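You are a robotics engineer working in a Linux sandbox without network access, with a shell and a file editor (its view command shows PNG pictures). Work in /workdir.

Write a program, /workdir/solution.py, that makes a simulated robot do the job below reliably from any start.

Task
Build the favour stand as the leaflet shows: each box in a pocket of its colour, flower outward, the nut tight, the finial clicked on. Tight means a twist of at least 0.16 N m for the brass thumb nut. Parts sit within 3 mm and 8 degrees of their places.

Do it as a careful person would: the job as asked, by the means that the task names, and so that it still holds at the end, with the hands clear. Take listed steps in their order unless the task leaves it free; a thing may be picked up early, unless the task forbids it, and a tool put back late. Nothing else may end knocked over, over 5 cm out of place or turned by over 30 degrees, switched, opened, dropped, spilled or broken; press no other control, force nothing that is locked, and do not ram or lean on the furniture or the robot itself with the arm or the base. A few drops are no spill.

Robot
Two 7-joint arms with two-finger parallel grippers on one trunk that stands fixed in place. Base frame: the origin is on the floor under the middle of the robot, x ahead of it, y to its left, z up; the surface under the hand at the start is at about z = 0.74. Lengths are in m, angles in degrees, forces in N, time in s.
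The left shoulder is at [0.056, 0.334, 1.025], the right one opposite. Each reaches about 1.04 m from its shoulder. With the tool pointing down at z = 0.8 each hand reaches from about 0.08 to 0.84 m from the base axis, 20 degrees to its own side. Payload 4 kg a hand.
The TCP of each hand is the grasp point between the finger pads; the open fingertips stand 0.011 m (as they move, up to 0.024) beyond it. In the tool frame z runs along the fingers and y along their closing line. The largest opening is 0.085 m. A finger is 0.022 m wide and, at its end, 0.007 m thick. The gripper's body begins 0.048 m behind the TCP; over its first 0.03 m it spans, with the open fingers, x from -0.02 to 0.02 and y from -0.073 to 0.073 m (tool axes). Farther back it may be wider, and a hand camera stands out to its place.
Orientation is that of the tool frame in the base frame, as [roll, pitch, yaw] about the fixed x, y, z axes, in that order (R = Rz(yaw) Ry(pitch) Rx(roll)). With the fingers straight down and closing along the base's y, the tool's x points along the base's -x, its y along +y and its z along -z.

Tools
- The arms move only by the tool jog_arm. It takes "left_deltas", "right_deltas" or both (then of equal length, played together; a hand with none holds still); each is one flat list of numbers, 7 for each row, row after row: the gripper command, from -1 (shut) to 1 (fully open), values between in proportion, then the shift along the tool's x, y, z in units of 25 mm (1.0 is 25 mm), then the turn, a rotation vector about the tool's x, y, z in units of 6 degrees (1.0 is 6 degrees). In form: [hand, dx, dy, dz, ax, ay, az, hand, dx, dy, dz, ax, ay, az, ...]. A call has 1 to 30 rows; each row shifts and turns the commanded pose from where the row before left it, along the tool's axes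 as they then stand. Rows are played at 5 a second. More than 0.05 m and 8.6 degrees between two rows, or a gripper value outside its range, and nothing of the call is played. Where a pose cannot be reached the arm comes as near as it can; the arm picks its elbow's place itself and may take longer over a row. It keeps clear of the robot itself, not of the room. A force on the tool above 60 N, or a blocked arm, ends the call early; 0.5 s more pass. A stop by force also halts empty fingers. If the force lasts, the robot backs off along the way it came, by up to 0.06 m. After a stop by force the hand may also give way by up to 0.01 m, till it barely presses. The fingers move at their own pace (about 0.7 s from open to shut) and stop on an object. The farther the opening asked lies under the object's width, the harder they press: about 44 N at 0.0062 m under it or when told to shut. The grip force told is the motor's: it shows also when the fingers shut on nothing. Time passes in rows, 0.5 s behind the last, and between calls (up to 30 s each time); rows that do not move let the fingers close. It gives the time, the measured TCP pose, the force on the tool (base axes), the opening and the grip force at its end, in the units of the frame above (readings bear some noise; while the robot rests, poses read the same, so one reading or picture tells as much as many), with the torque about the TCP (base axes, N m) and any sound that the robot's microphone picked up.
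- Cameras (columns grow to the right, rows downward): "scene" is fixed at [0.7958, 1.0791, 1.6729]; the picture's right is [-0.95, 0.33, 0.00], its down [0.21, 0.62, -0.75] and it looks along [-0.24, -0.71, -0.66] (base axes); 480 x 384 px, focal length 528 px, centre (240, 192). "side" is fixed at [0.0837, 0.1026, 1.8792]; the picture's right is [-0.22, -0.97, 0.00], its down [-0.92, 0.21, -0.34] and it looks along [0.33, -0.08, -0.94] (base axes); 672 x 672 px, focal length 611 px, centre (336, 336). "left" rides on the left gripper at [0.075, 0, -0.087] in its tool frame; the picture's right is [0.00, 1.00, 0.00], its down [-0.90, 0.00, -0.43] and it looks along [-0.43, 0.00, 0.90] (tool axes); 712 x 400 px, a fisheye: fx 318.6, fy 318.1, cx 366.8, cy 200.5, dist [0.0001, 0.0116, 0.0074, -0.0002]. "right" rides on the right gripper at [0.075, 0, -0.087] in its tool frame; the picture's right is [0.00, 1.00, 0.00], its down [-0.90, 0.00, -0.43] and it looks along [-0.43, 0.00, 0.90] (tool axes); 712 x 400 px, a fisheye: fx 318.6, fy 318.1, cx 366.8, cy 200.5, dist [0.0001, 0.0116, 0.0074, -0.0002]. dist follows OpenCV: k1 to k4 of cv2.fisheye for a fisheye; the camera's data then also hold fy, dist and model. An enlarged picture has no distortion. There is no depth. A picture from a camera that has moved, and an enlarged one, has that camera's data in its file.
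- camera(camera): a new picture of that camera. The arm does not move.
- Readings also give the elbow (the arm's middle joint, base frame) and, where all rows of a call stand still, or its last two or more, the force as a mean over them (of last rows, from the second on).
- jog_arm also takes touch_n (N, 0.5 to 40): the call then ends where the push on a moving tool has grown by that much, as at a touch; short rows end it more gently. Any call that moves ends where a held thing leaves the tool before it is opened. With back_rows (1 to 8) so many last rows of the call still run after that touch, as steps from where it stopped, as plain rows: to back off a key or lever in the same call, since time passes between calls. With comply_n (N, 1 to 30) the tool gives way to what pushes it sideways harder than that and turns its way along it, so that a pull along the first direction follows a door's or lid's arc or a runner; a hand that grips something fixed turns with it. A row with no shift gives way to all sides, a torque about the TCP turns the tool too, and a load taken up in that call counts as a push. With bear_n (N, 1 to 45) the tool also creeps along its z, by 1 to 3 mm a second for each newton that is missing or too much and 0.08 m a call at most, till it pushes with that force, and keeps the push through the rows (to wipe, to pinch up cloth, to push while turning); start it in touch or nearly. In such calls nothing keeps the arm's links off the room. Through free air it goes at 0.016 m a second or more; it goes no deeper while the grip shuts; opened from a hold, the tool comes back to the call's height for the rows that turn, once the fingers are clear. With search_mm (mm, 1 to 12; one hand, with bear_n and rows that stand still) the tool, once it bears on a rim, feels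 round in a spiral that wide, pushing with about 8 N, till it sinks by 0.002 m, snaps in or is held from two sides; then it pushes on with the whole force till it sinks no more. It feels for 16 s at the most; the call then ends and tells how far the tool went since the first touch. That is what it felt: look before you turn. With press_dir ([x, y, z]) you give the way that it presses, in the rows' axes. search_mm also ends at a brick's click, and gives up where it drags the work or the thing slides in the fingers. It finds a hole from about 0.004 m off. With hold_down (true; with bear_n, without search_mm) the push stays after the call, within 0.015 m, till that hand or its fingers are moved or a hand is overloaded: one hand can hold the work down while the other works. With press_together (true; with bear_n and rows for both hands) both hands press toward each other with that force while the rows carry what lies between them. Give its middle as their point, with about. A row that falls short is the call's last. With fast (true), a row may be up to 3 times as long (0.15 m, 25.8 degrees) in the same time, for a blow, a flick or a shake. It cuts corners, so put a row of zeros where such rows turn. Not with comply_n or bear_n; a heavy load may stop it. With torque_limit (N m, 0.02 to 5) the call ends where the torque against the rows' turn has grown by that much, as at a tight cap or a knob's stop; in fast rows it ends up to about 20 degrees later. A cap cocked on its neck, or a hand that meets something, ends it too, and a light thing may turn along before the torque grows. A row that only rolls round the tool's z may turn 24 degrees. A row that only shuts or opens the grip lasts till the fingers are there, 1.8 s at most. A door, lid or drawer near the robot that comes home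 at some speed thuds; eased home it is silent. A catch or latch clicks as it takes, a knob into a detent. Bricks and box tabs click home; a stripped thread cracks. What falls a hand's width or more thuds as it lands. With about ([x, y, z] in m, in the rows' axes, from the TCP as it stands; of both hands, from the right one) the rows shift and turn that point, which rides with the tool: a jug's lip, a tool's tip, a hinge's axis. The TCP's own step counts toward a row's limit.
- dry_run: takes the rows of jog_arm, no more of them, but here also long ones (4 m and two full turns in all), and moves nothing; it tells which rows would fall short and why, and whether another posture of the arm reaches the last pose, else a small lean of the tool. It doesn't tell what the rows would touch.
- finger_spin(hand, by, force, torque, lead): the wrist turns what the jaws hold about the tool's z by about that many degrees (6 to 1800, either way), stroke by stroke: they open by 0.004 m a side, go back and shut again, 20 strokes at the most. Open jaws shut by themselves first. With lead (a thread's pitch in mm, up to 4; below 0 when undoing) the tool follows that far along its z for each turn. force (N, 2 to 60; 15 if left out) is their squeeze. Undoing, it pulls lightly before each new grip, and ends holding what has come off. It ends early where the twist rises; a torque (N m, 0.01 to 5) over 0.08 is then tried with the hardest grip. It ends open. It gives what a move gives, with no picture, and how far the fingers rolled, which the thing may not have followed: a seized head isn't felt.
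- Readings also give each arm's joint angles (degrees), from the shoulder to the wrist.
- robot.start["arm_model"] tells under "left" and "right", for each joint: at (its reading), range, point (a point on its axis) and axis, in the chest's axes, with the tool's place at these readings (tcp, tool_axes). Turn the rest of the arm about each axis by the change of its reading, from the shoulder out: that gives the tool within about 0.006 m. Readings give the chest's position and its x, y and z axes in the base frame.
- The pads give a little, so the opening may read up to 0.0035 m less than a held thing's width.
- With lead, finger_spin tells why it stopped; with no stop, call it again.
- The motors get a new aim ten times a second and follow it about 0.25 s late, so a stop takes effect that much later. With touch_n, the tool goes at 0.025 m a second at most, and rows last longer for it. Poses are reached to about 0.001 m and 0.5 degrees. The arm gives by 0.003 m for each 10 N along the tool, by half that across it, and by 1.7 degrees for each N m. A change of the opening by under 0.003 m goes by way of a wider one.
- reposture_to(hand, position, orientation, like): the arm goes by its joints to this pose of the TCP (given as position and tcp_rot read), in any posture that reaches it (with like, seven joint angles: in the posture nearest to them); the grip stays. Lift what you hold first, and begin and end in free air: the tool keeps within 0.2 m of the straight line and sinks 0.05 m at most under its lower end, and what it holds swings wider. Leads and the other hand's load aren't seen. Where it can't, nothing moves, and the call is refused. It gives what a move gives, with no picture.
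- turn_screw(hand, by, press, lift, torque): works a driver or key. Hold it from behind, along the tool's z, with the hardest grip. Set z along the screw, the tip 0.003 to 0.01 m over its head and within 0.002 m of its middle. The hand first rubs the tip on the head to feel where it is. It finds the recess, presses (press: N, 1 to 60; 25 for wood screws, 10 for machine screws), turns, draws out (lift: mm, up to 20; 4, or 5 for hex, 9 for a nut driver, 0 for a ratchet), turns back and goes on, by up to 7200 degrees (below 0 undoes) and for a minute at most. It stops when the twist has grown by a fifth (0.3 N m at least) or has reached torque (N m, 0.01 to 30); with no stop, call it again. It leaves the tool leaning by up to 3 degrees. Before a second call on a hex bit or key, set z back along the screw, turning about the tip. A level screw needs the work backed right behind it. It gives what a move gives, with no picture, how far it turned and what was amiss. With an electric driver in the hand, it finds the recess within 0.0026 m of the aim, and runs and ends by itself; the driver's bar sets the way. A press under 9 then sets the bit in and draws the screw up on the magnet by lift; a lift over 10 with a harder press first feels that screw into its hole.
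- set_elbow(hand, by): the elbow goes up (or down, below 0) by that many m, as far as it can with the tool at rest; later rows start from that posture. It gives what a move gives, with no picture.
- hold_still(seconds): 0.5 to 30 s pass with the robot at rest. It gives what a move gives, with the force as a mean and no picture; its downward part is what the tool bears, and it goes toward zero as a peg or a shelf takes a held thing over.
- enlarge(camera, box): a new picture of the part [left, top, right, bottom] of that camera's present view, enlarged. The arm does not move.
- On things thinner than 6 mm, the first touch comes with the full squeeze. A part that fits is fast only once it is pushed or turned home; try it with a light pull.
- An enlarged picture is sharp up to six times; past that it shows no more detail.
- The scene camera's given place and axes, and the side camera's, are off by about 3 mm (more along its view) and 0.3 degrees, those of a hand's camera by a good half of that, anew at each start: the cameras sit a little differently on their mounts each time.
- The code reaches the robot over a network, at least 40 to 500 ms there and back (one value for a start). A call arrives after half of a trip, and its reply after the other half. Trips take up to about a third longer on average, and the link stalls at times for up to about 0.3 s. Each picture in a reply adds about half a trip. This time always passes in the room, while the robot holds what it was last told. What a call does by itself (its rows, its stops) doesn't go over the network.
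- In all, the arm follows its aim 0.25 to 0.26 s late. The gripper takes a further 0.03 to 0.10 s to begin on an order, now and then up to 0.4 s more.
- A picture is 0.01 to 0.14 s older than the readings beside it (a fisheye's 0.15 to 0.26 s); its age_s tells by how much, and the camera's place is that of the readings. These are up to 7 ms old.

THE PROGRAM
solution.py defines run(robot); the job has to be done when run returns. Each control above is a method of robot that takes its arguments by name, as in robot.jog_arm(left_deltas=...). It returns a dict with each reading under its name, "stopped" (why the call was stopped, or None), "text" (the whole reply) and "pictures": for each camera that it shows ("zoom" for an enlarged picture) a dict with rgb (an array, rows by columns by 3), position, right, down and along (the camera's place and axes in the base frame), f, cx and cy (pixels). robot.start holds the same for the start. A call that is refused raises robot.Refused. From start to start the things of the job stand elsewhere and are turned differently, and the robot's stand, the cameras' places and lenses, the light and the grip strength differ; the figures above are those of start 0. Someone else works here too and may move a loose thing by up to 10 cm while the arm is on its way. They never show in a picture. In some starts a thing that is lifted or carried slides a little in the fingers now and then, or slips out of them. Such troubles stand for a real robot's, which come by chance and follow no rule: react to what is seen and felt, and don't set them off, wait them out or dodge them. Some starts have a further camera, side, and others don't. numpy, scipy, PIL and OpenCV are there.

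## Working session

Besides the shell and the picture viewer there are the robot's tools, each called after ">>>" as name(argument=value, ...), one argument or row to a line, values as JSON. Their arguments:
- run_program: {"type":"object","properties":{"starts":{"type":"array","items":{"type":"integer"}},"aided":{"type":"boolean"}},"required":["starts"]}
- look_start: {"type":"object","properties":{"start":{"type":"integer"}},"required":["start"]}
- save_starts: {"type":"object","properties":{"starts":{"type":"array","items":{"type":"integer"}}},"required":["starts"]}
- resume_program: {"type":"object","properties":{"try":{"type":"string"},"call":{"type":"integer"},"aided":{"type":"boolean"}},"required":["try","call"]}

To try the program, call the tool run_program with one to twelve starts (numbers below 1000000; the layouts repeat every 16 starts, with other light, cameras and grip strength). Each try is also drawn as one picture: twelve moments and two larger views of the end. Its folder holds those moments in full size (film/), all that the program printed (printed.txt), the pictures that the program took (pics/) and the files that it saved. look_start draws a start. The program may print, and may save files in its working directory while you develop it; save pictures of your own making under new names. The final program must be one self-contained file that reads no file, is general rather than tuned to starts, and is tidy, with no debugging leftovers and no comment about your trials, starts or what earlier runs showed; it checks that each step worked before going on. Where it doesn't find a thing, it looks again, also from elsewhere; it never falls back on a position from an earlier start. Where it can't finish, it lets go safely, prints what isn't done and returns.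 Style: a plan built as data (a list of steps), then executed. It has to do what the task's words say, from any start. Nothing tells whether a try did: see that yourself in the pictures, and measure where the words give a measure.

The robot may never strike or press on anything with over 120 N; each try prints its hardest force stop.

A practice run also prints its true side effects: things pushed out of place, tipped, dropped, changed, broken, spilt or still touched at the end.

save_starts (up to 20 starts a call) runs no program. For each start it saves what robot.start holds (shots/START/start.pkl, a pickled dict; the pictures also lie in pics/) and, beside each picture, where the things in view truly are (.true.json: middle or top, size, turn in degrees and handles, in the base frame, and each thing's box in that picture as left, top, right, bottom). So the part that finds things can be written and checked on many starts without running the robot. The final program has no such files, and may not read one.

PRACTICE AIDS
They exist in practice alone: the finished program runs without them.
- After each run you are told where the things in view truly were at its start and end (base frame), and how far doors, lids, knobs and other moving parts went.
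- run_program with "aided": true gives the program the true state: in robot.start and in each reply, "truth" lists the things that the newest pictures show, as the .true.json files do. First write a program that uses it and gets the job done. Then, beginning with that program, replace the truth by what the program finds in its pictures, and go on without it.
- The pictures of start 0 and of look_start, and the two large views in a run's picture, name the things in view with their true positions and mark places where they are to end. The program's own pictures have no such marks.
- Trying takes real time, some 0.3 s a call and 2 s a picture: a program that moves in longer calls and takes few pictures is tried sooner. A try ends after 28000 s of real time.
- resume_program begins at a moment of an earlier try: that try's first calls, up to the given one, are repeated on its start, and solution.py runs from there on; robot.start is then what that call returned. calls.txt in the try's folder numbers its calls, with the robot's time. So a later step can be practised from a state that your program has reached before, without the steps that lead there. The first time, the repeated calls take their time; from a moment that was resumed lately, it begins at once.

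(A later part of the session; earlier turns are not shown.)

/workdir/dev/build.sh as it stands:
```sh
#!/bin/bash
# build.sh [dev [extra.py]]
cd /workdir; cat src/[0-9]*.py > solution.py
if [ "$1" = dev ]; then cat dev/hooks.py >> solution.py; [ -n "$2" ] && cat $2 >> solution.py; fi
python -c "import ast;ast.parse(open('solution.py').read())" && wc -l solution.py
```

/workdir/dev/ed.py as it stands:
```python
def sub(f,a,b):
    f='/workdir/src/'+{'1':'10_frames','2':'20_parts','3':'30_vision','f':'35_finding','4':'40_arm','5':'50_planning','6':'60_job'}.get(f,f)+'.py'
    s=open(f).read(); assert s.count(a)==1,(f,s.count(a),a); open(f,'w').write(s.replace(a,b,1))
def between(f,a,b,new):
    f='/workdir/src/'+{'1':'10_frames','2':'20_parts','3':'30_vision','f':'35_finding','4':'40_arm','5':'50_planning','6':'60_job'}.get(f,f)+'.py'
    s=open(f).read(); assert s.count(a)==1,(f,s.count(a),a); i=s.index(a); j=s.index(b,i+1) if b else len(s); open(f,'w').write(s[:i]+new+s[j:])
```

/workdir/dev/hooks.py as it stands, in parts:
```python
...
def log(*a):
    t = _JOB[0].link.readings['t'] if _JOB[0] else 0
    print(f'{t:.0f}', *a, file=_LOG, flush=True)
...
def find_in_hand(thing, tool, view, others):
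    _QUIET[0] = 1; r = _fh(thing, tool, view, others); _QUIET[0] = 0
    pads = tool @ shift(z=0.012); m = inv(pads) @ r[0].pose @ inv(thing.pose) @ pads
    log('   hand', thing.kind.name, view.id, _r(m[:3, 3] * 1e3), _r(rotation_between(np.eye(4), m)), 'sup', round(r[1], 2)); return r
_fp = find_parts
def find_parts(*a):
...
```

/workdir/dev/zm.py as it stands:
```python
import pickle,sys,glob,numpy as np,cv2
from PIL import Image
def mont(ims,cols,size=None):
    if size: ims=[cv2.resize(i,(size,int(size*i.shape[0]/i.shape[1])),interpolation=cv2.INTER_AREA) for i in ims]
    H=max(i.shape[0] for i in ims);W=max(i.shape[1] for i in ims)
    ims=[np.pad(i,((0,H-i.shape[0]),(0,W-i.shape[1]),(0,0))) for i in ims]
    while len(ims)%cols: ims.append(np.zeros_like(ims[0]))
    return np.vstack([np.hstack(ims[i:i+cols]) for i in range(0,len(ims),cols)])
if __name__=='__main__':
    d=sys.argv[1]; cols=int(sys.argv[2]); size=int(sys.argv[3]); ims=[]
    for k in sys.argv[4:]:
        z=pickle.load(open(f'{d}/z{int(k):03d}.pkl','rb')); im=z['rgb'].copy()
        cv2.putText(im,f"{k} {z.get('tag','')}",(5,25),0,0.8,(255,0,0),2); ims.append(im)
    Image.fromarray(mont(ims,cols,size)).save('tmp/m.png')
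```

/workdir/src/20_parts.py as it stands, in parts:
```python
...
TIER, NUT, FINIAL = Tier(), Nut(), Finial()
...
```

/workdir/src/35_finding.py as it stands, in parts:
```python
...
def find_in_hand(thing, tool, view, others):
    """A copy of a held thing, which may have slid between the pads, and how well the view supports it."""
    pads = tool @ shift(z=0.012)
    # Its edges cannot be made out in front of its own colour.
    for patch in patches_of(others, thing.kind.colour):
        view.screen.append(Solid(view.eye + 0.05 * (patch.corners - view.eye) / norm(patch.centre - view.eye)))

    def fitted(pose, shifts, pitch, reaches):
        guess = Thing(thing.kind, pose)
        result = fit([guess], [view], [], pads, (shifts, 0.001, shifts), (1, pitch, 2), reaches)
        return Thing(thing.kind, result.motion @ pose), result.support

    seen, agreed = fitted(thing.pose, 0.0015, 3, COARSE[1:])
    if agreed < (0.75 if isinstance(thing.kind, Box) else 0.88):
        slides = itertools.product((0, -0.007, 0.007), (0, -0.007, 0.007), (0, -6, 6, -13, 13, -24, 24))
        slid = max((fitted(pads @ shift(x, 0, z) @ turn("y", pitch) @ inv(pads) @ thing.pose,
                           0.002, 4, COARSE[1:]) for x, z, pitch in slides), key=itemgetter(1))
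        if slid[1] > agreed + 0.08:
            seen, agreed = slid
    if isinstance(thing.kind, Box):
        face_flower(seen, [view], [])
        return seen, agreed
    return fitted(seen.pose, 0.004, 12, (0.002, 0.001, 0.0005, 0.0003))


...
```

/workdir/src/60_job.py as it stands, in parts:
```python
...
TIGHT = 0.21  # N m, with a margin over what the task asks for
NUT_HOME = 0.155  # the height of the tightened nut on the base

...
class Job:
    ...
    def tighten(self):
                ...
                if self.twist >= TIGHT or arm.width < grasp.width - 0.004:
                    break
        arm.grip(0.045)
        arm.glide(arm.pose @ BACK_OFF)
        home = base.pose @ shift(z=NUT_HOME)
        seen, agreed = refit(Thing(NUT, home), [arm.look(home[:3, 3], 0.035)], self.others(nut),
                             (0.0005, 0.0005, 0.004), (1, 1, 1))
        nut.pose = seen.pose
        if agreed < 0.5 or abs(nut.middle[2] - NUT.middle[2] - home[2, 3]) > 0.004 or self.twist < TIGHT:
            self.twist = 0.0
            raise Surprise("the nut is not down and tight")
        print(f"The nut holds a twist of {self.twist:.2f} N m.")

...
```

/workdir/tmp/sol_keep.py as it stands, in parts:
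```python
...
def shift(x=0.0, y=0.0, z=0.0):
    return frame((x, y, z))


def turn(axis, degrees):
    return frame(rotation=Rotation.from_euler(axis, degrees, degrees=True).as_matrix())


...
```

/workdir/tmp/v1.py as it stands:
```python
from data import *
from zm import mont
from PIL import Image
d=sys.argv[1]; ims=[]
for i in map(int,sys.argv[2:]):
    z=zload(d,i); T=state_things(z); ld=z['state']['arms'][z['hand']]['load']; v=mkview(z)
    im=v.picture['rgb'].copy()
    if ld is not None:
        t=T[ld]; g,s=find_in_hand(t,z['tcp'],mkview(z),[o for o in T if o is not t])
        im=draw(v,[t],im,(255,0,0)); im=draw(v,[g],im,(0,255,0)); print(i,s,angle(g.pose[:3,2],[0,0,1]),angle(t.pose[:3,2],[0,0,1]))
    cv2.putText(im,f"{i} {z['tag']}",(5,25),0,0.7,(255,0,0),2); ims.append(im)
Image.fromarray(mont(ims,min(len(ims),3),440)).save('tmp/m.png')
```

View /workdir/runs/020_start38/film.png

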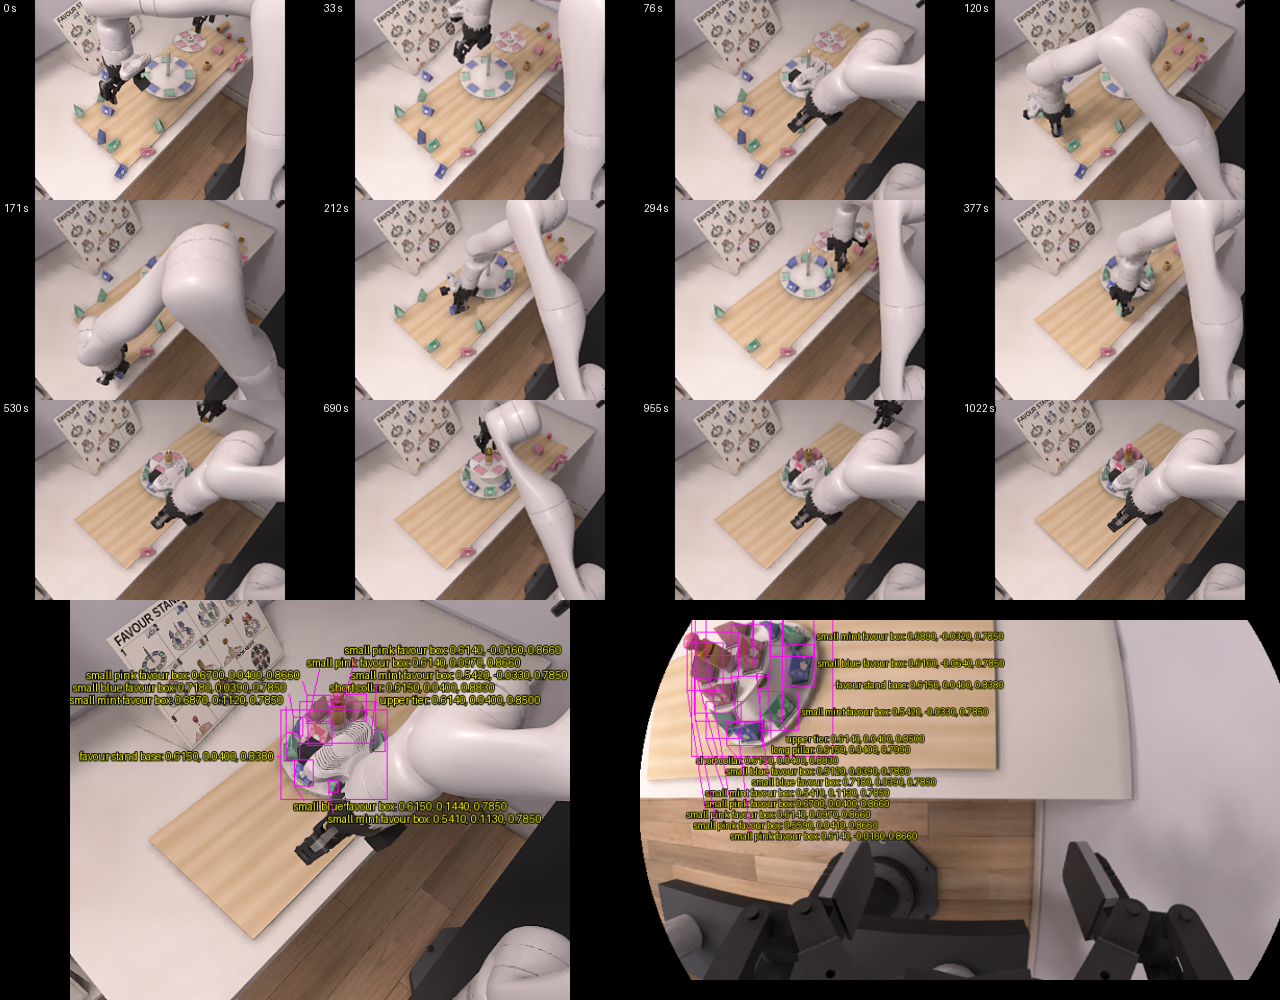

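```bash
cd /workdir && awk '$1>=946 && $1<=982' runs/020_start38/log.txt | sed -E 's/\[-?[0-9]+, -?[0-9]+, -?[0-9]+, -?[0-9]+, -?[0-9]+, -?[0-9]+, -?[0-9]+\]//; s/, /,/g; s/ +/ /g' | cut -c1-260; dev/py tmp/v1.py 020_start38 217 219 220
```

```text
950 . 400 repo l [0.3601,0.3597,1.0695] [0.1,-0.3,-0.5] 0 F [0.1,-0.3,-0.3] Tz -0.05 w 0.0561 0.1 
955 . 401 repo r [0.5336,-0.4174,0.8379] [-0.0,0.3,-0.1] 0 F [1.0,0.9,-0.2] Tz 0.01 w 0.0562 0.0 
956 . 402 jog_ r 1 [0.5334,-0.4172,0.8381] F [-0.7,-0.2,0.3] Tz 0.02 w 0.0409 0.0 
956 pic 216 put/pick_up
956 pic 217 put/pick_up
956 fit finial 1 [217] d [0.35,-0.5,1.41] [-0.6,0.2,-1.8] sup 1.0 28
956 fit finial 1 [217] d [-0.0,0.03,0.13] [-0.0,0.0,-0.7] sup 1.0 28
957 . 405 jog_ r 2 [0.5371,-0.4115,0.8193] F [-0.1,-0.1,0.8] Tz -0.01 w 0.0409 0.0 
960 . 406 jog_ r 3 {'touch_n': 5} [0.5476,-0.4016,0.7827] F [-0.8,0.0,-0.8] Tz -0.01 w 0.0409 0.0 
961 . 407 jog_ r 1 [0.5476,-0.4018,0.7829] F [0.5,0.1,0.4] Tz 0.01 w 0.0258 35.4 
962 . 408 jog_ r 5 [0.546,-0.4006,0.8438] F [0.1,0.0,-0.2] Tz -0.01 w 0.0258 34.9 
962 PICK_UP cpu 0.1 True finial[0.5511,-0.3952,0.8243]t0.1y-43
964 . 409 repo r [0.6366,-0.195,0.9591] [0.2,0.3,-0.1] 0 F [-0.1,0.4,-0.4] Tz 0.0 w 0.0258 34.8 
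966 . 410 repo r [0.6117,0.0332,0.9833] [-0.4,0.2,0.2] 1 F [-0.1,-0.8,-0.1] Tz 0.01 w 0.0258 34.8 
966 pic 218 put/seat_load
966 fit base 17 [218] d [0.59,-0.24,0.0] [0.0,0.0,0.0] sup 0.9 63
966 pic 219 put/seat_load
966 hand finial 219 [3.9,0.3,-2.8] [0.0,-18.0,-0.4] sup 0.9
968 . 413 jog_ r 5 [0.6112,0.0278,0.9765] F [0.0,0.2,-0.6] Tz 0.01 w 0.0258 35.5 
970 . 414 jog_ r 10 {'touch_n': 4} [0.6104,0.0275,0.9617] F [0.3,-0.2,0.9] Tz -0.01 w 0.0258 35.7 stopped in row 3 (right hand): the force on the tool changed by as much as was asked; the 
978 . 415 jog_ r 4 {'bear_n': 12,'search_mm': 3} [0.6121,0.0254,0.9507] F [1.0,0.9,0.9] Tz -0.02 w 0.0258 34.6 stopped in row 4 (right hand): it sank and bears again,or is held from two sides; the com {'the right tool went since the first touch': [0.0016,-0.00
978 LOWER cpu 0.0 True err [0.58,-2.25,3.06]
978 SEAT_LOAD cpu 0.7 True
980 . 416 jog_ r 1 [0.6121,0.0253,0.9505] F [-0.5,-0.5,-0.2] Tz 0.02 w 0.0372 0.1 
981 . 417 jog_ r 4 [0.6062,-0.0134,0.9969] F [0.6,-0.5,0.1] Tz -0.03 w 0.0372 0.0 
981 pic 220 put/confirm
981 fit finial 1 [220] d [0.59,-0.65,1.41] [-0.2,0.0,0.0] sup 0.9 26
981 CONFIRM cpu 0.0 finial[0.6146,0.039,0.9364]t1.4y-10 misfit [1.8,1.3]
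219 0.9030703266803309 18.119337782080283 0.2956767816581445
```

View /workdir/tmp/m.png

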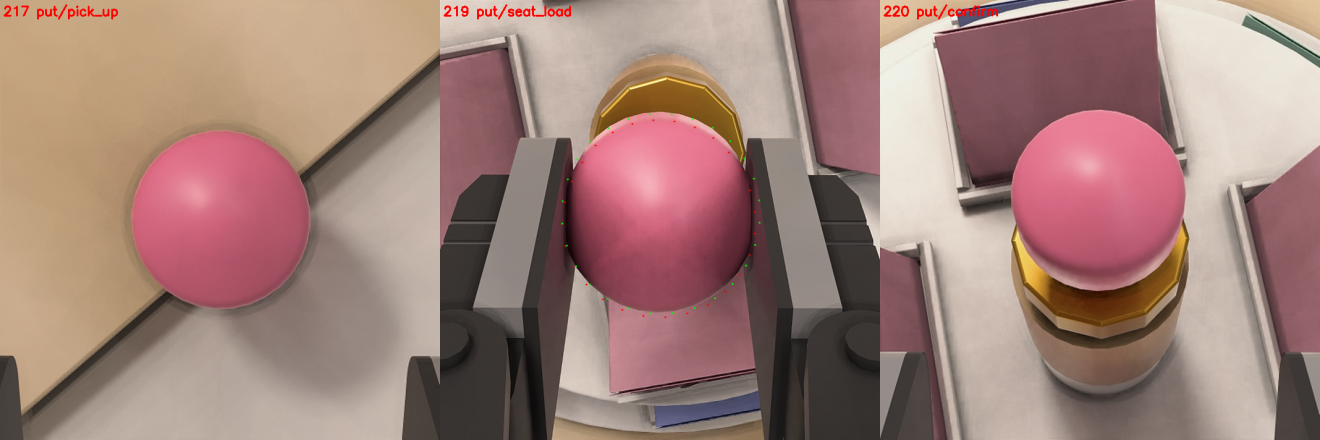

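```bash
cd /workdir && cat > tmp/ed1.py <<'EOF'
from ed import *
sub('f','''    pads = tool @ shift(z=0.012)
''','''    pads = tool @ shift(z=0.012)
    tilts = 0.05 if thing.kind is FINIAL else 1  # its round head hides how it leans
''')
sub('f','(shifts, 0.001, shifts), (1, pitch, 2), reaches)','(shifts, 0.001, shifts), (1, tilts * pitch, 2), reaches)')
sub('f','''turn("y", pitch) @ inv(pads) @ thing.pose,''','''turn("y", tilts * pitch) @ inv(pads) @ thing.pose,''')
sub('6','NUT_HOME = 0.155 ','NUT_HOME = 0.1565')
sub('6','NUT_HOME = 0.1565 #','NUT_HOME = 0.1565  #')
sub('6','home[2, 3]) > 0.004 or self.twist','home[2, 3]) > 0.0033 or self.twist')
EOF
dev/py tmp/ed1.py; dev/py tmp/v1.py 020_start38 219;  dev/py tmp/v1.py 017_start1 224 225 226 2>&1 | tail -3; dev/build.sh dev
```

```text
219 0.9007113505064059 0.5829055714321566 0.2956767816581445
224 0.9837649932786408 0.6881731811536907 0.2106241229145276
2001 solution.py
```

>>> run_program(
  starts=[41,42,43,44,45,46,47,32],
)

```text
start 41: the program ran to its end; ended at 2008 s after 796 calls; force stops 0; side effects: none; picture: runs/021_start41/film.png
truly, at the start (base frame, m): favour stand base middle [0.415, -0.01, 0.838], turned -90.0 degrees; upper tier middle [0.536, -0.271, 0.761], turned -30.0 degrees; long pillar middle [0.547, -0.491, 0.777], turned -77.0 degrees; short collar middle [0.212, -0.395, 0.76], turned 120.0 degrees; small blue favour box middle [0.553, 0.397, 0.771], turned 55.0 degrees; small mint favour box middle [0.622, 0.082, 0.763], turned 157.0 degrees; small blue favour box middle [0.497, 0.251, 0.771], turned 38.0 degrees; small mint favour box middle [0.41, 0.451, 0.768], turned -54.0 degrees; small blue favour box middle [0.652, 0.155, 0.763], turned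 137.0 degrees; small mint favour box middle [0.239, 0.454, 0.767], turned -62.0 degrees; small blue favour box middle [0.603, 0.001, 0.763], turned 92.0 degrees; small mint favour box middle [0.222, 0.216, 0.769], turned 131.0 degrees; small pink favour box middle [0.475, 0.185, 0.771], turned -80.0 degrees; small pink favour box middle [0.215, -0.149, 0.768], turned 38.0 degrees; small pink favour box middle [0.343, -0.182, 0.771], turned -178.0 degrees; small pink favour box middle [0.206, -0.227, 0.763], turned -90.0 degrees
truly, at the end (base frame, m): favour stand base middle [0.415, -0.01, 0.838], turned -90.0 degrees; upper tier middle [0.415, -0.009, 0.85], turned -1.0 degrees; long pillar middle [0.414, -0.01, 0.799], turned 82.0 degrees; short collar middle [0.415, -0.01, 0.883], turned 44.0 degrees; small blue favour box middle [0.414, -0.113, 0.785], turned 0.0 degrees; small mint favour box middle [0.343, 0.062, 0.785], turned -135.0 degrees; small blue favour box middle [0.311, -0.01, 0.785], turned -90.0 degrees; small mint favour box middle [0.488, -0.083, 0.785], turned 45.0 degrees; small blue favour box middle [0.517, -0.01, 0.785], turned 90.0 degrees; small mint favour box middle [0.489, 0.063, 0.785], turned 135.0 degrees; small blue favour box middle [0.415, 0.092, 0.785], turned 180.0 degrees; small mint favour box middle [0.341, -0.083, 0.785], turned -46.0 degrees; small pink favour box middle [0.415, 0.047, 0.866], turned 179.0 degrees; small pink favour box middle [0.47, -0.01, 0.866], turned 89.0 degrees; small pink favour box middle [0.414, -0.065, 0.866], turned -1.0 degrees; small pink favour box middle [0.36, -0.009, 0.866], turned -91.0 degrees
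The nut holds a twist of 0.24 N m.
Looking again: a blue box does not sit in its place.
Looking again: a mint box does not sit in its place.
Looking again: the blue box did not go in.
Looking again: a blue box does not sit in its place.
Looking again: a blue box does not sit in its place.
Looking again: a blue box does not sit in its place.
Looking again: a blue box does not sit in its place.
Not done: a last look, and the hands clear.

start 42: the program ran to its end; ended at 1109 s after 451 calls; force stops 0; side effects: none; picture: runs/021_start42/film.png
truly, at the start (base frame, m): favour stand base middle [0.465, -0.11, 0.838], turned -90.0 degrees; upper tier middle [0.585, -0.38, 0.761], turned 145.0 degrees; long pillar middle [0.529, -0.598, 0.756], turned -173.0 degrees; short collar middle [0.302, -0.564, 0.764], turned -180.0 degrees; small blue favour box middle [0.516, 0.291, 0.771], turned 81.0 degrees; small mint favour box middle [0.319, 0.278, 0.771], turned -121.0 degrees; small blue favour box middle [0.617, 0.127, 0.768], turned 92.0 degrees; small mint favour box middle [0.276, -0.112, 0.769], turned -27.0 degrees; small blue favour box middle [0.416, 0.347, 0.768], turned -52.0 degrees; small mint favour box middle [0.588, 0.313, 0.771], turned 18.0 degrees; small blue favour box middle [0.448, 0.152, 0.771], turned 41.0 degrees; small mint favour box middle [0.262, 0.16, 0.767], turned -66.0 degrees; small pink favour box middle [0.274, 0.083, 0.769], turned -110.0 degrees; small pink favour box middle [0.359, -0.316, 0.771], turned -71.0 degrees; small pink favour box middle [0.586, -0.613, 0.763], turned -169.0 degrees; small pink favour box middle [0.267, -0.386, 0.768], turned -61.0 degrees
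truly, at the end (base frame, m): favour stand base middle [0.465, -0.11, 0.838], turned -90.0 degrees; upper tier middle [0.465, -0.11, 0.85], turned 179.0 degrees; long pillar middle [0.465, -0.109, 0.799], turned 174.0 degrees; short collar middle [0.465, -0.11, 0.883], turned -98.0 degrees; small blue favour box middle [0.465, -0.213, 0.785], turned 0.0 degrees; small mint favour box middle [0.392, -0.183, 0.785], turned -45.0 degrees; small blue favour box middle [0.465, -0.007, 0.785], turned 180.0 degrees; small mint favour box middle [0.392, -0.035, 0.785], turned -135.0 degrees; small blue favour box middle [0.362, -0.11, 0.785], turned -91.0 degrees; small mint favour box middle [0.539, -0.182, 0.785], turned 44.0 degrees; small blue favour box middle [0.569, -0.11, 0.785], turned 90.0 degrees; small mint favour box middle [0.538, -0.037, 0.785], turned 134.0 degrees; small pink favour box middle [0.408, -0.107, 0.866], turned -91.0 degrees; small pink favour box middle [0.521, -0.111, 0.866], turned 89.0 degrees; small pink favour box middle [0.464, -0.165, 0.866], turned 0.0 degrees; small pink favour box middle [0.465, -0.053, 0.866], turned 179.0 degrees
The nut holds a twist of 0.23 N m.
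Looking again: the finial did not go in.
The favour stand is built.

start 43: the program ran to its end; ended at 338 s after 130 calls; force stops 0; side effects: none; picture: runs/021_start43/film.png
truly, at the start (base frame, m): favour stand base middle [0.587, -0.158, 0.838], turned -10.0 degrees; upper tier middle [0.56, -0.43, 0.761], turned -90.0 degrees; long pillar middle [0.729, -0.558, 0.777], turned -64.0 degrees; short collar middle [0.305, -0.517, 0.76], turned 38.0 degrees; small blue favour box middle [0.65, 0.174, 0.771], turned 111.0 degrees; small mint favour box middle [0.636, 0.295, 0.768], turned 148.0 degrees; small blue favour box middle [0.342, -0.079, 0.771], turned 113.0 degrees; small mint favour box middle [0.38, 0.123, 0.771], turned -148.0 degrees; small blue favour box middle [0.376, 0.301, 0.768], turned -138.0 degrees; small mint favour box middle [0.339, 0.191, 0.771], turned -63.0 degrees; small blue favour box middle [0.52, 0.065, 0.771], turned 175.0 degrees; small mint favour box middle [0.454, 0.347, 0.763], turned -40.0 degrees; small pink favour box middle [0.525, 0.138, 0.771], turned 5.0 degrees; small pink favour box middle [0.733, -0.346, 0.763], turned 175.0 degrees; small pink favour box middle [0.525, -0.619, 0.768], turned -105.0 degrees; small pink favour box middle [0.38, -0.399, 0.771], turned 26.0 degrees
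truly, at the end (base frame, m): favour stand base middle [0.587, -0.158, 0.838], turned -10.0 degrees; upper tier middle [0.56, -0.43, 0.761], turned -90.0 degrees; long pillar middle [0.729, -0.558, 0.777], turned -64.0 degrees; short collar middle [0.305, -0.517, 0.76], turned 38.0 degrees; small blue favour box middle [0.65, 0.174, 0.771], turned 111.0 degrees; small mint favour box middle [0.636, 0.295, 0.768], turned 148.0 degrees; small blue favour box middle [0.752, 0.009, 0.748], turned 97.0 degrees; small mint favour box middle [0.38, 0.123, 0.771], turned -148.0 degrees; small blue favour box middle [0.376, 0.301, 0.768], turned -138.0 degrees; small mint favour box middle [0.339, 0.191, 0.771], turned -63.0 degrees; small blue favour box middle [0.52, 0.065, 0.771], turned 175.0 degrees; small mint favour box middle [0.454, 0.347, 0.763], turned -40.0 degrees; small pink favour box middle [0.525, 0.138, 0.771], turned 5.0 degrees; small pink favour box middle [0.733, -0.346, 0.763], turned 175.0 degrees; small pink favour box middle [0.525, -0.619, 0.768], turned -105.0 degrees; small pink favour box middle [0.38, -0.399, 0.771], turned 26.0 degrees
Looking again: the stand is not where it was.
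Looking again: the blue box has left the fingers.
Looking again: the right arm has no free way.
Looking again: the right arm has no free way.
Looking again: the right arm has no free way.
Looking again: the right arm has no free way.
Looking again: the right arm has no free way.
While clearing up: the right arm has no free way.
Not done: four blue boxes in the blue pockets; four mint boxes in the mint pockets; the long pillar on the rod; the upper tier on the rod; the short collar on the rod; the nut on the stud; the nut tight; four pink boxes in the pink pockets; the finial clicked on; a last look, and the hands clear.

start 44: the program ran to its end; ended at 849 s after 405 calls; force stops 0; side effects: none; picture: runs/021_start44/film.png
truly, at the start (base frame, m): favour stand base middle [0.415, -0.06, 0.838], turned -90.0 degrees; upper tier middle [0.46, -0.33, 0.761], turned -90.0 degrees; long pillar middle [0.665, -0.394, 0.777], turned -176.0 degrees; short collar middle [0.402, -0.598, 0.76], turned -49.0 degrees; small blue favour box middle [0.4, 0.257, 0.771], turned -37.0 degrees; small mint favour box middle [0.594, -0.016, 0.763], turned 24.0 degrees; small blue favour box middle [0.284, 0.45, 0.763], turned -80.0 degrees; small mint favour box middle [0.458, 0.388, 0.77], turned -43.0 degrees; small blue favour box middle [0.24, 0.048, 0.771], turned 57.0 degrees; small mint favour box middle [0.64, 0.077, 0.763], turned 124.0 degrees; small blue favour box middle [0.254, 0.337, 0.771], turned 92.0 degrees; small mint favour box middle [0.544, 0.285, 0.771], turned -100.0 degrees; small pink favour box middle [0.217, 0.244, 0.768], turned 45.0 degrees; small pink favour box middle [0.306, -0.383, 0.771], turned -163.0 degrees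; small pink favour box middle [0.211, -0.496, 0.767], turned 173.0 degrees; small pink favour box middle [0.519, -0.515, 0.768], turned 144.0 degrees
truly, at the end (base frame, m): favour stand base middle [0.415, -0.06, 0.838], turned -90.0 degrees; upper tier middle [0.415, -0.06, 0.85], turned -90.0 degrees; long pillar middle [0.414, -0.06, 0.799], turned -37.0 degrees; short collar middle [0.402, -0.598, 0.76], turned -49.0 degrees; small blue favour box middle [0.415, -0.164, 0.785], turned 0.0 degrees; small mint favour box middle [0.488, 0.013, 0.785], turned 135.0 degrees; small blue favour box middle [0.311, -0.06, 0.785], turned -90.0 degrees; small mint favour box middle [0.489, -0.133, 0.785], turned 45.0 degrees; small blue favour box middle [0.519, -0.061, 0.785], turned 90.0 degrees; small mint favour box middle [0.343, -0.133, 0.785], turned -45.0 degrees; small blue favour box middle [0.415, 0.044, 0.785], turned -180.0 degrees; small mint favour box middle [0.343, 0.012, 0.785], turned -135.0 degrees; small pink favour box middle [0.217, 0.244, 0.768], turned 45.0 degrees; small pink favour box middle [0.306, -0.383, 0.771], turned -163.0 degrees; small pink favour box middle [0.211, -0.496, 0.767], turned 173.0 degrees; small pink favour box middle [0.433, 0.176, 0.771], turned 150.0 degrees
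Looking again: the upper tier has left the fingers.
Looking again: the short collar is not where it was.
Looking again: no way was found to bring the short collar to its place.
Looking again: the short collar is not where it was.
Looking again: no way was found to bring the short collar to its place.
Looking again: the short collar is not where it was.
Looking again: no way was found to bring the short collar to its place.
Not done: the short collar on the rod; the nut on the stud; the nut tight; four pink boxes in the pink pockets; the finial clicked on; a last look, and the hands clear.

start 45: the program ran to its end; ended at 1549 s after 641 calls; force stops 0; side effects: none; picture: runs/021_start45/film.png
truly, at the start (base frame, m): favour stand base middle [0.515, 0.09, 0.838], turned -90.0 degrees; upper tier middle [0.622, -0.174, 0.761], turned -116.0 degrees; long pillar middle [0.514, -0.4, 0.755], turned 1.0 degrees; short collar middle [0.474, -0.228, 0.768], turned 53.0 degrees; small blue favour box middle [0.484, 0.407, 0.771], turned -63.0 degrees; small mint favour box middle [0.766, 0.41, 0.763], turned -142.0 degrees; small blue favour box middle [0.719, 0.251, 0.763], turned 71.0 degrees; small mint favour box middle [0.336, 0.41, 0.771], turned 92.0 degrees; small blue favour box middle [0.543, 0.478, 0.771], turned 0.0 degrees; small mint favour box middle [0.496, 0.324, 0.771], turned 107.0 degrees; small blue favour box middle [0.581, 0.384, 0.771], turned 97.0 degrees; small mint favour box middle [0.413, 0.261, 0.771], turned -170.0 degrees; small pink favour box middle [0.605, 0.279, 0.771], turned 126.0 degrees; small pink favour box middle [0.32, -0.297, 0.768], turned 108.0 degrees; small pink favour box middle [0.321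, -0.161, 0.768], turned 165.0 degrees; small pink favour box middle [0.387, -0.32, 0.771], turned -96.0 degrees
truly, at the end (base frame, m): favour stand base middle [0.515, 0.09, 0.838], turned -90.0 degrees; upper tier middle [0.515, 0.09, 0.85], turned -90.0 degrees; long pillar middle [0.515, 0.09, 0.799], turned 105.0 degrees; short collar middle [0.515, 0.09, 0.883], turned 27.0 degrees; small blue favour box middle [0.515, 0.194, 0.785], turned 180.0 degrees; small mint favour box middle [0.587, 0.163, 0.785], turned 135.0 degrees; small blue favour box middle [0.412, 0.09, 0.785], turned -90.0 degrees; small mint favour box middle [0.442, 0.017, 0.785], turned -44.0 degrees; small blue favour box middle [0.618, 0.091, 0.785], turned 90.0 degrees; small mint favour box middle [0.442, 0.164, 0.785], turned -135.0 degrees; small blue favour box middle [0.515, -0.013, 0.785], turned 0.0 degrees; small mint favour box middle [0.588, 0.017, 0.785], turned 45.0 degrees; small pink favour box middle [0.515, 0.146, 0.866], turned -180.0 degrees; small pink favour box middle [0.459, 0.091, 0.866], turned -90.0 degrees; small pink favour box middle [0.57, 0.09, 0.866], turned 90.0 degrees; small pink favour box middle [0.514, 0.034, 0.866], turned 0.0 degrees
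Looking again: the blue box has left the fingers.
Looking again: the blue box did not go in.
Looking again: the blue box has left the fingers.
Looking again: the blue box did not go in.
Looking again: the blue box has left the fingers.
The nut holds a twist of 0.24 N m.
Looking again: the pink box did not go in.
The favour stand is built.

start 46: the program ran to its end; ended at 471 s after 197 calls; force stops 0; side effects: none; picture: runs/021_start46/film.png
truly, at the start (base frame, m): favour stand base middle [0.465, -0.11, 0.838], turned -90.0 degrees; upper tier middle [0.614, -0.42, 0.76], turned 13.0 degrees; long pillar middle [0.376, -0.468, 0.785], turned 117.0 degrees; short collar middle [0.691, -0.19, 0.76], turned -78.0 degrees; small blue favour box middle [0.647, -0.082, 0.763], turned -75.0 degrees; small mint favour box middle [0.433, 0.114, 0.771], turned -162.0 degrees; small blue favour box middle [0.548, 0.343, 0.769], turned 174.0 degrees; small mint favour box middle [0.694, 0.239, 0.763], turned 158.0 degrees; small blue favour box middle [0.328, 0.07, 0.771], turned 5.0 degrees; small mint favour box middle [0.273, 0.322, 0.769], turned -173.0 degrees; small blue favour box middle [0.628, 0.316, 0.767], turned 8.0 degrees; small mint favour box middle [0.573, 0.101, 0.771], turned -95.0 degrees; small pink favour box middle [0.717, 0.0, 0.763], turned -169.0 degrees; small pink favour box middle [0.455, -0.575, 0.767], turned -12.0 degrees; small pink favour box middle [0.26, -0.301, 0.763], turned -89.0 degrees; small pink favour box middle [0.566, -0.575, 0.767], turned 28.0 degrees
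truly, at the end (base frame, m): favour stand base middle [0.465, -0.11, 0.838], turned -90.0 degrees; upper tier middle [0.614, -0.42, 0.76], turned 13.0 degrees; long pillar middle [0.376, -0.468, 0.785], turned 117.0 degrees; short collar middle [0.691, -0.19, 0.76], turned -78.0 degrees; small blue favour box middle [0.361, -0.11, 0.785], turned -90.0 degrees; small mint favour box middle [0.539, -0.183, 0.785], turned 45.0 degrees; small blue favour box middle [0.568, -0.11, 0.785], turned 90.0 degrees; small mint favour box middle [0.391, -0.037, 0.785], turned -135.0 degrees; small blue favour box middle [0.464, -0.006, 0.785], turned 180.0 degrees; small mint favour box middle [0.336, 0.032, 0.771], turned 124.0 degrees; small blue favour box middle [0.466, -0.214, 0.785], turned 0.0 degrees; small mint favour box middle [0.538, -0.036, 0.785], turned 135.0 degrees; small pink favour box middle [0.717, 0.0, 0.763], turned -169.0 degrees; small pink favour box middle [0.455, -0.575, 0.767], turned -12.0 degrees; small pink favour box middle [0.26, -0.301, 0.763], turned -89.0 degrees; small pink favour box middle [0.566, -0.575, 0.767], turned 27.0 degrees
Looking again: the blue box has left the fingers.
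Looking again: the mint box has left the fingers.
Looking again: the right arm has no free way.
Looking again: the right arm has no free way.
Looking again: the right arm has no free way.
Looking again: the right arm has no free way.
Looking again: the right arm has no free way.
While clearing up: the right arm has no free way.
Not done: four mint boxes in the mint pockets; the long pillar on the rod; the upper tier on the rod; the short collar on the rod; the nut on the stud; the nut tight; four pink boxes in the pink pockets; the finial clicked on; a last look, and the hands clear.

start 47: the program ran to its end; ended at 539 s after 253 calls; force stops 0; side effects: none; picture: runs/021_start47/film.png
truly, at the start (base frame, m): favour stand base middle [0.415, 0.04, 0.838], turned -90.0 degrees; upper tier middle [0.432, -0.203, 0.761], turned 87.0 degrees; long pillar middle [0.609, -0.342, 0.756], turned 87.0 degrees; short collar middle [0.338, -0.448, 0.76], turned -169.0 degrees; small blue favour box middle [0.282, 0.257, 0.771], turned 55.0 degrees; small mint favour box middle [0.413, 0.425, 0.771], turned 48.0 degrees; small blue favour box middle [0.48, 0.239, 0.771], turned -161.0 degrees; small mint favour box middle [0.503, 0.498, 0.767], turned -169.0 degrees; small blue favour box middle [0.58, 0.339, 0.767], turned 128.0 degrees; small mint favour box middle [0.528, 0.441, 0.771], turned -177.0 degrees; small blue favour box middle [0.637, 0.204, 0.763], turned 65.0 degrees; small mint favour box middle [0.412, 0.535, 0.763], turned 139.0 degrees; small pink favour box middle [0.304, 0.407, 0.771], turned 133.0 degrees; small pink favour box middle [0.622, -0.15, 0.763], turned 152.0 degrees; small pink favour box middle [0.249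, -0.251, 0.771], turned -7.0 degrees; small pink favour box middle [0.317, -0.376, 0.771], turned 83.0 degrees
truly, at the end (base frame, m): favour stand base middle [0.415, 0.04, 0.838], turned -90.0 degrees; upper tier middle [0.432, -0.203, 0.761], turned 87.0 degrees; long pillar middle [0.636, -0.344, 0.777], turned 35.0 degrees; short collar middle [0.338, -0.448, 0.76], turned -169.0 degrees; small blue favour box middle [0.415, 0.143, 0.785], turned -180.0 degrees; small mint favour box middle [0.489, -0.033, 0.785], turned 45.0 degrees; small blue favour box middle [0.517, 0.04, 0.785], turned 90.0 degrees; small mint favour box middle [0.342, -0.034, 0.785], turned -45.0 degrees; small blue favour box middle [0.311, 0.04, 0.785], turned -89.0 degrees; small mint favour box middle [0.342, 0.114, 0.785], turned -135.0 degrees; small blue favour box middle [0.415, -0.064, 0.785], turned 0.0 degrees; small mint favour box middle [0.487, 0.112, 0.785], turned 135.0 degrees; small pink favour box middle [0.304, 0.407, 0.771], turned 133.0 degrees; small pink favour box middle [0.622, -0.15, 0.763], turned 152.0 degrees; small pink favour box middle [0.249, -0.251, 0.771], turned -7.0 degrees; small pink favour box middle [0.317, -0.376, 0.771], turned 83.0 degrees
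Looking again: the long pillar has left the fingers.
Cannot go on: no long pillar was found.
Not done: the long pillar on the rod; the upper tier on the rod; the short collar on the rod; the nut on the stud; the nut tight; four pink boxes in the pink pockets; the finial clicked on; a last look, and the hands clear.

start 32: the program ran to its end; ended at 1087 s after 468 calls; force stops 0; side effects: none; picture: runs/021_start32/film.png
truly, at the start (base frame, m): favour stand base middle [0.602, -0.021, 0.838], turned 88.0 degrees; upper tier middle [0.56, -0.28, 0.761], turned -90.0 degrees; long pillar middle [0.766, -0.37, 0.777], turned -177.0 degrees; short collar middle [0.354, -0.361, 0.768], turned -151.0 degrees; small blue favour box middle [0.501, 0.352, 0.771], turned 40.0 degrees; small mint favour box middle [0.326, 0.378, 0.769], turned 69.0 degrees; small blue favour box middle [0.496, 0.456, 0.767], turned 71.0 degrees; small mint favour box middle [0.496, 0.198, 0.771], turned 66.0 degrees; small blue favour box middle [0.346, 0.279, 0.771], turned -34.0 degrees; small mint favour box middle [0.426, 0.459, 0.767], turned -123.0 degrees; small blue favour box middle [0.745, 0.276, 0.763], turned -27.0 degrees; small mint favour box middle [0.621, 0.486, 0.763], turned -6.0 degrees; small pink favour box middle [0.337, 0.143, 0.771], turned 140.0 degrees; small pink favour box middle [0.419, 0.054, 0.771], turned 46.0 degrees; small pink favour box middle [0.312, -0.195, 0.767], turned -80.0 degrees; small pink favour box middle [0.584, -0.531, 0.763], turned -135.0 degrees
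truly, at the end (base frame, m): favour stand base middle [0.602, -0.021, 0.838], turned 88.0 degrees; upper tier middle [0.602, -0.02, 0.85], turned -92.0 degrees; long pillar middle [0.602, -0.02, 0.799], turned -126.0 degrees; short collar middle [0.602, -0.02, 0.883], turned 162.0 degrees; small blue favour box middle [0.706, -0.025, 0.785], turned 88.0 degrees; small mint favour box middle [0.531, 0.055, 0.785], turned -137.0 degrees; small blue favour box middle [0.598, -0.124, 0.785], turned -3.0 degrees; small mint favour box middle [0.672, -0.097, 0.785], turned 42.0 degrees; small blue favour box middle [0.498, -0.017, 0.785], turned -92.0 degrees; small mint favour box middle [0.677, 0.049, 0.785], turned 133.0 degrees; small blue favour box middle [0.606, 0.082, 0.785], turned 178.0 degrees; small mint favour box middle [0.526, -0.091, 0.785], turned -48.0 degrees; small pink favour box middle [0.604, 0.035, 0.866], turned 178.0 degrees; small pink favour box middle [0.657, -0.022, 0.866], turned 88.0 degrees; small pink favour box middle [0.601, -0.077, 0.866], turned -3.0 degrees; small pink favour box middle [0.546, -0.017, 0.866], turned -92.0 degrees
Looking again: the blue box has left the fingers.
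Looking again: the blue box is not where it was.
The nut holds a twist of 0.22 N m.
Looking again: the pink box has left the fingers.
The favour stand is built.
```

```bash
cd /workdir; cat > dev/ctx <<'EOF'
#!/bin/bash
# ctx RUN pattern nbefore [nafter] [max]
grep -v ' pic ' /workdir/runs/$1/log.txt | grep -E -B${3:-5} -A${4:-0} -m${5:-9} "$2" | sed -E 's/\[-?[0-9]+, -?[0-9]+, -?[0-9]+, -?[0-9]+, -?[0-9]+, -?[0-9]+, -?[0-9]+\]//; s/cpu [0-9.]+ //; s/, /,/g; s/ +/ /g; s/stopped in row ([0-9]+) \([a-z]+ hand\): /STOP\1 /; s/the force on the tool changed by as much as was asked.*/touch/; s/Tz -?[0-9.]+ //; s/\[[0-9]+(,[0-9]+){6,}\]/[..]/' | cut -c1-${W:-150}
EOF
chmod +x dev/ctx; for s in 019_start34 021_start43 021_start44 021_start45 021_start46 021_start47 021_start32; do echo "=== $s"; dev/ctx $s "left the fingers\." 3; done
```

```text
=== 019_start34
130 . 48 jog_ l 5 [0.5315,0.2991,0.8437] F [0.1,0.1,-1.2] w 0.0454 8.9 
130 PICK_UP True blue box[0.5297,0.2991,0.831]t0.1y91
134 . 49 repo l [0.478,0.1711,0.8567] [13.3,25.5,-6.4] 15 F [0.8,-1.0,-0.1] w 0.0425 0.1 stopped (left hand): the held thing left the tool; the comman
134 PRINT Looking again: the blue box has left the fingers.
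=== 021_start43
335 . 123 jog_ r 2 [0.5744,-0.1949,1.1457] F [-0.2,-0.7,-0.1] w 0.0459 9.5 
336 . 124 jog_ r 2 [0.5769,-0.1849,1.1564] F [0.7,0.0,-0.2] w 0.0459 9.4 
338 . 125 jog_ r 2 [0.5794,-0.1771,1.1665] F [-0.5,-0.1,-0.5] w 0.0426 0.0 {'heard': 'thud,thud'}
338 PRINT Looking again: the blue box has left the fingers.
=== 021_start44
404 . 196 jog_ r 4 {'touch_n': 5} [0.4631,-0.3418,0.7838] F [0.0,-0.4,0.0] w 0.0466 0.1 
405 . 197 jog_ r 1 [0.4632,-0.3417,0.7839] F [-0.1,0.6,0.8] w 0.0301 29.7 
407 . 198 jog_ r 5 [0.4627,-0.3413,0.8438] F [0.6,-0.1,0.4] w 0.0204 0.1 STOP5 the held thing left the tool; the commanded pose is now the 
407 PRINT Looking again: the upper tier has left the fingers.
=== 021_start45
192 . 79 jog_ l 5 [0.5817,0.3853,0.8443] F [-1.1,0.6,0.1] w 0.0458 10.2 
192 PICK_UP True blue box[0.5815,0.3852,0.8316]t0.2y97
195 . 80 repo l [0.5382,0.3097,0.8736] [84.2,79.8,-31.3] 42 F [0.6,-1.5,1.5] w 0.0426 0.1 stopped (left hand): the held thing left the tool; the comma
195 PRINT Looking again: the blue box has left the fingers.
--
432 . 186 jog_ l 5 [0.378,-0.0658,0.8438] F [0.3,0.1,0.4] w 0.0457 8.9 
432 PICK_UP True blue box[0.3779,-0.0658,0.8313]t0.1y-90
437 . 187 repo l [0.5149,-0.0117,0.862] [-0.2,-0.0,-0.4] 0 F [-0.3,1.0,0.0] w 0.0424 0.0 stopped (left hand): the held thing left the tool; the comman
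437 PRINT Looking again: the blue box has left the fingers.
--
651 hand blue box 92 [0.3,0.1,-0.4] [0.2,-0.4,0.0] sup 0.9
653 . 280 jog_ r 2 [0.515,-0.0149,0.8624] F [0.9,0.1,0.9] w 0.0458 8.6 
655 . 281 jog_ r 11 {'touch_n': 4} [0.515,-0.0158,0.8296] F [0.7,0.8,0.5] w 0.0428 0.4 STOP3 touch
655 PRINT Looking again: the blue box has left the fingers.
=== 021_start46
128 PICK_UP True blue box[0.5486,0.3432,0.8288]t30.7y174
132 . 50 repo l [0.5241,0.1759,0.8872] [0.3,0.1,0.2] 1 F [0.4,-0.4,0.1] w 0.0458 7.2 
135 . 51 repo l [0.4646,-0.0074,0.8637] [0.5,-0.0,0.4] 1 F [-0.9,0.2,0.7] w 0.0429 0.1 stopped (left hand): the held thing left the tool; the commande
135 PRINT Looking again: the blue box has left the fingers.
--
467 . 196 jog_ r 5 [0.2695,0.3186,0.8396] F [0.7,1.1,0.5] w 0.0453 6.9 
467 PICK_UP True mint box[0.2725,0.3208,0.8277]t15.5y-172
471 . 197 repo r [0.2898,-0.055,1.0175] [14.3,34.1,-8.0] 6 F [-1.1,-0.6,0.2] w 0.0426 0.1 stopped (right hand): the held thing left the tool; the comm
471 PRINT Looking again: the mint box has left the fingers.
=== 021_start47
372 REFUSED reposture_to it found no way there; nothing moved
372 REFUSED reposture_to it found no way there; nothing moved
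375 . 176 jog_ r 3 [0.5913,-0.3475,0.8413] F [-0.2,0.1,0.3] w 0.028 0.1 STOP3 the held thing left the tool; the commanded pose is now the 
375 PRINT Looking again: the long pillar has left the fingers.
=== 021_start32
120 . 49 jog_ l 4 [0.4988,0.3536,0.8432] F [0.7,0.1,0.2] w 0.0454 9.9 
120 PICK_UP True blue box[0.5002,0.352,0.8312]t0.1y40
124 . 50 repo l [0.6944,0.1212,0.8578] [-8.1,145.1,-3.9] 31 F [-0.3,-2.1,-0.5] w 0.0433 0.0 stopped (left hand): the held thing left the tool; the com
124 PRINT Looking again: the blue box has left the fingers.
--
899 . 363 jog_ r 4 [0.5845,-0.5293,0.8336] F [-0.6,0.3,-0.4] w 0.0455 8.8 
899 PICK_UP True pink box[0.5841,-0.529,0.8217]t0.2y-134
902 . 364 repo r [0.6423,-0.2515,0.8989] [42.8,-176.8,-43.9] 33 F [-0.9,2.6,0.3] w 0.0429 0.1 stopped (right hand): the held thing left the tool; the 
902 PRINT Looking again: the pink box has left the fingers.
```

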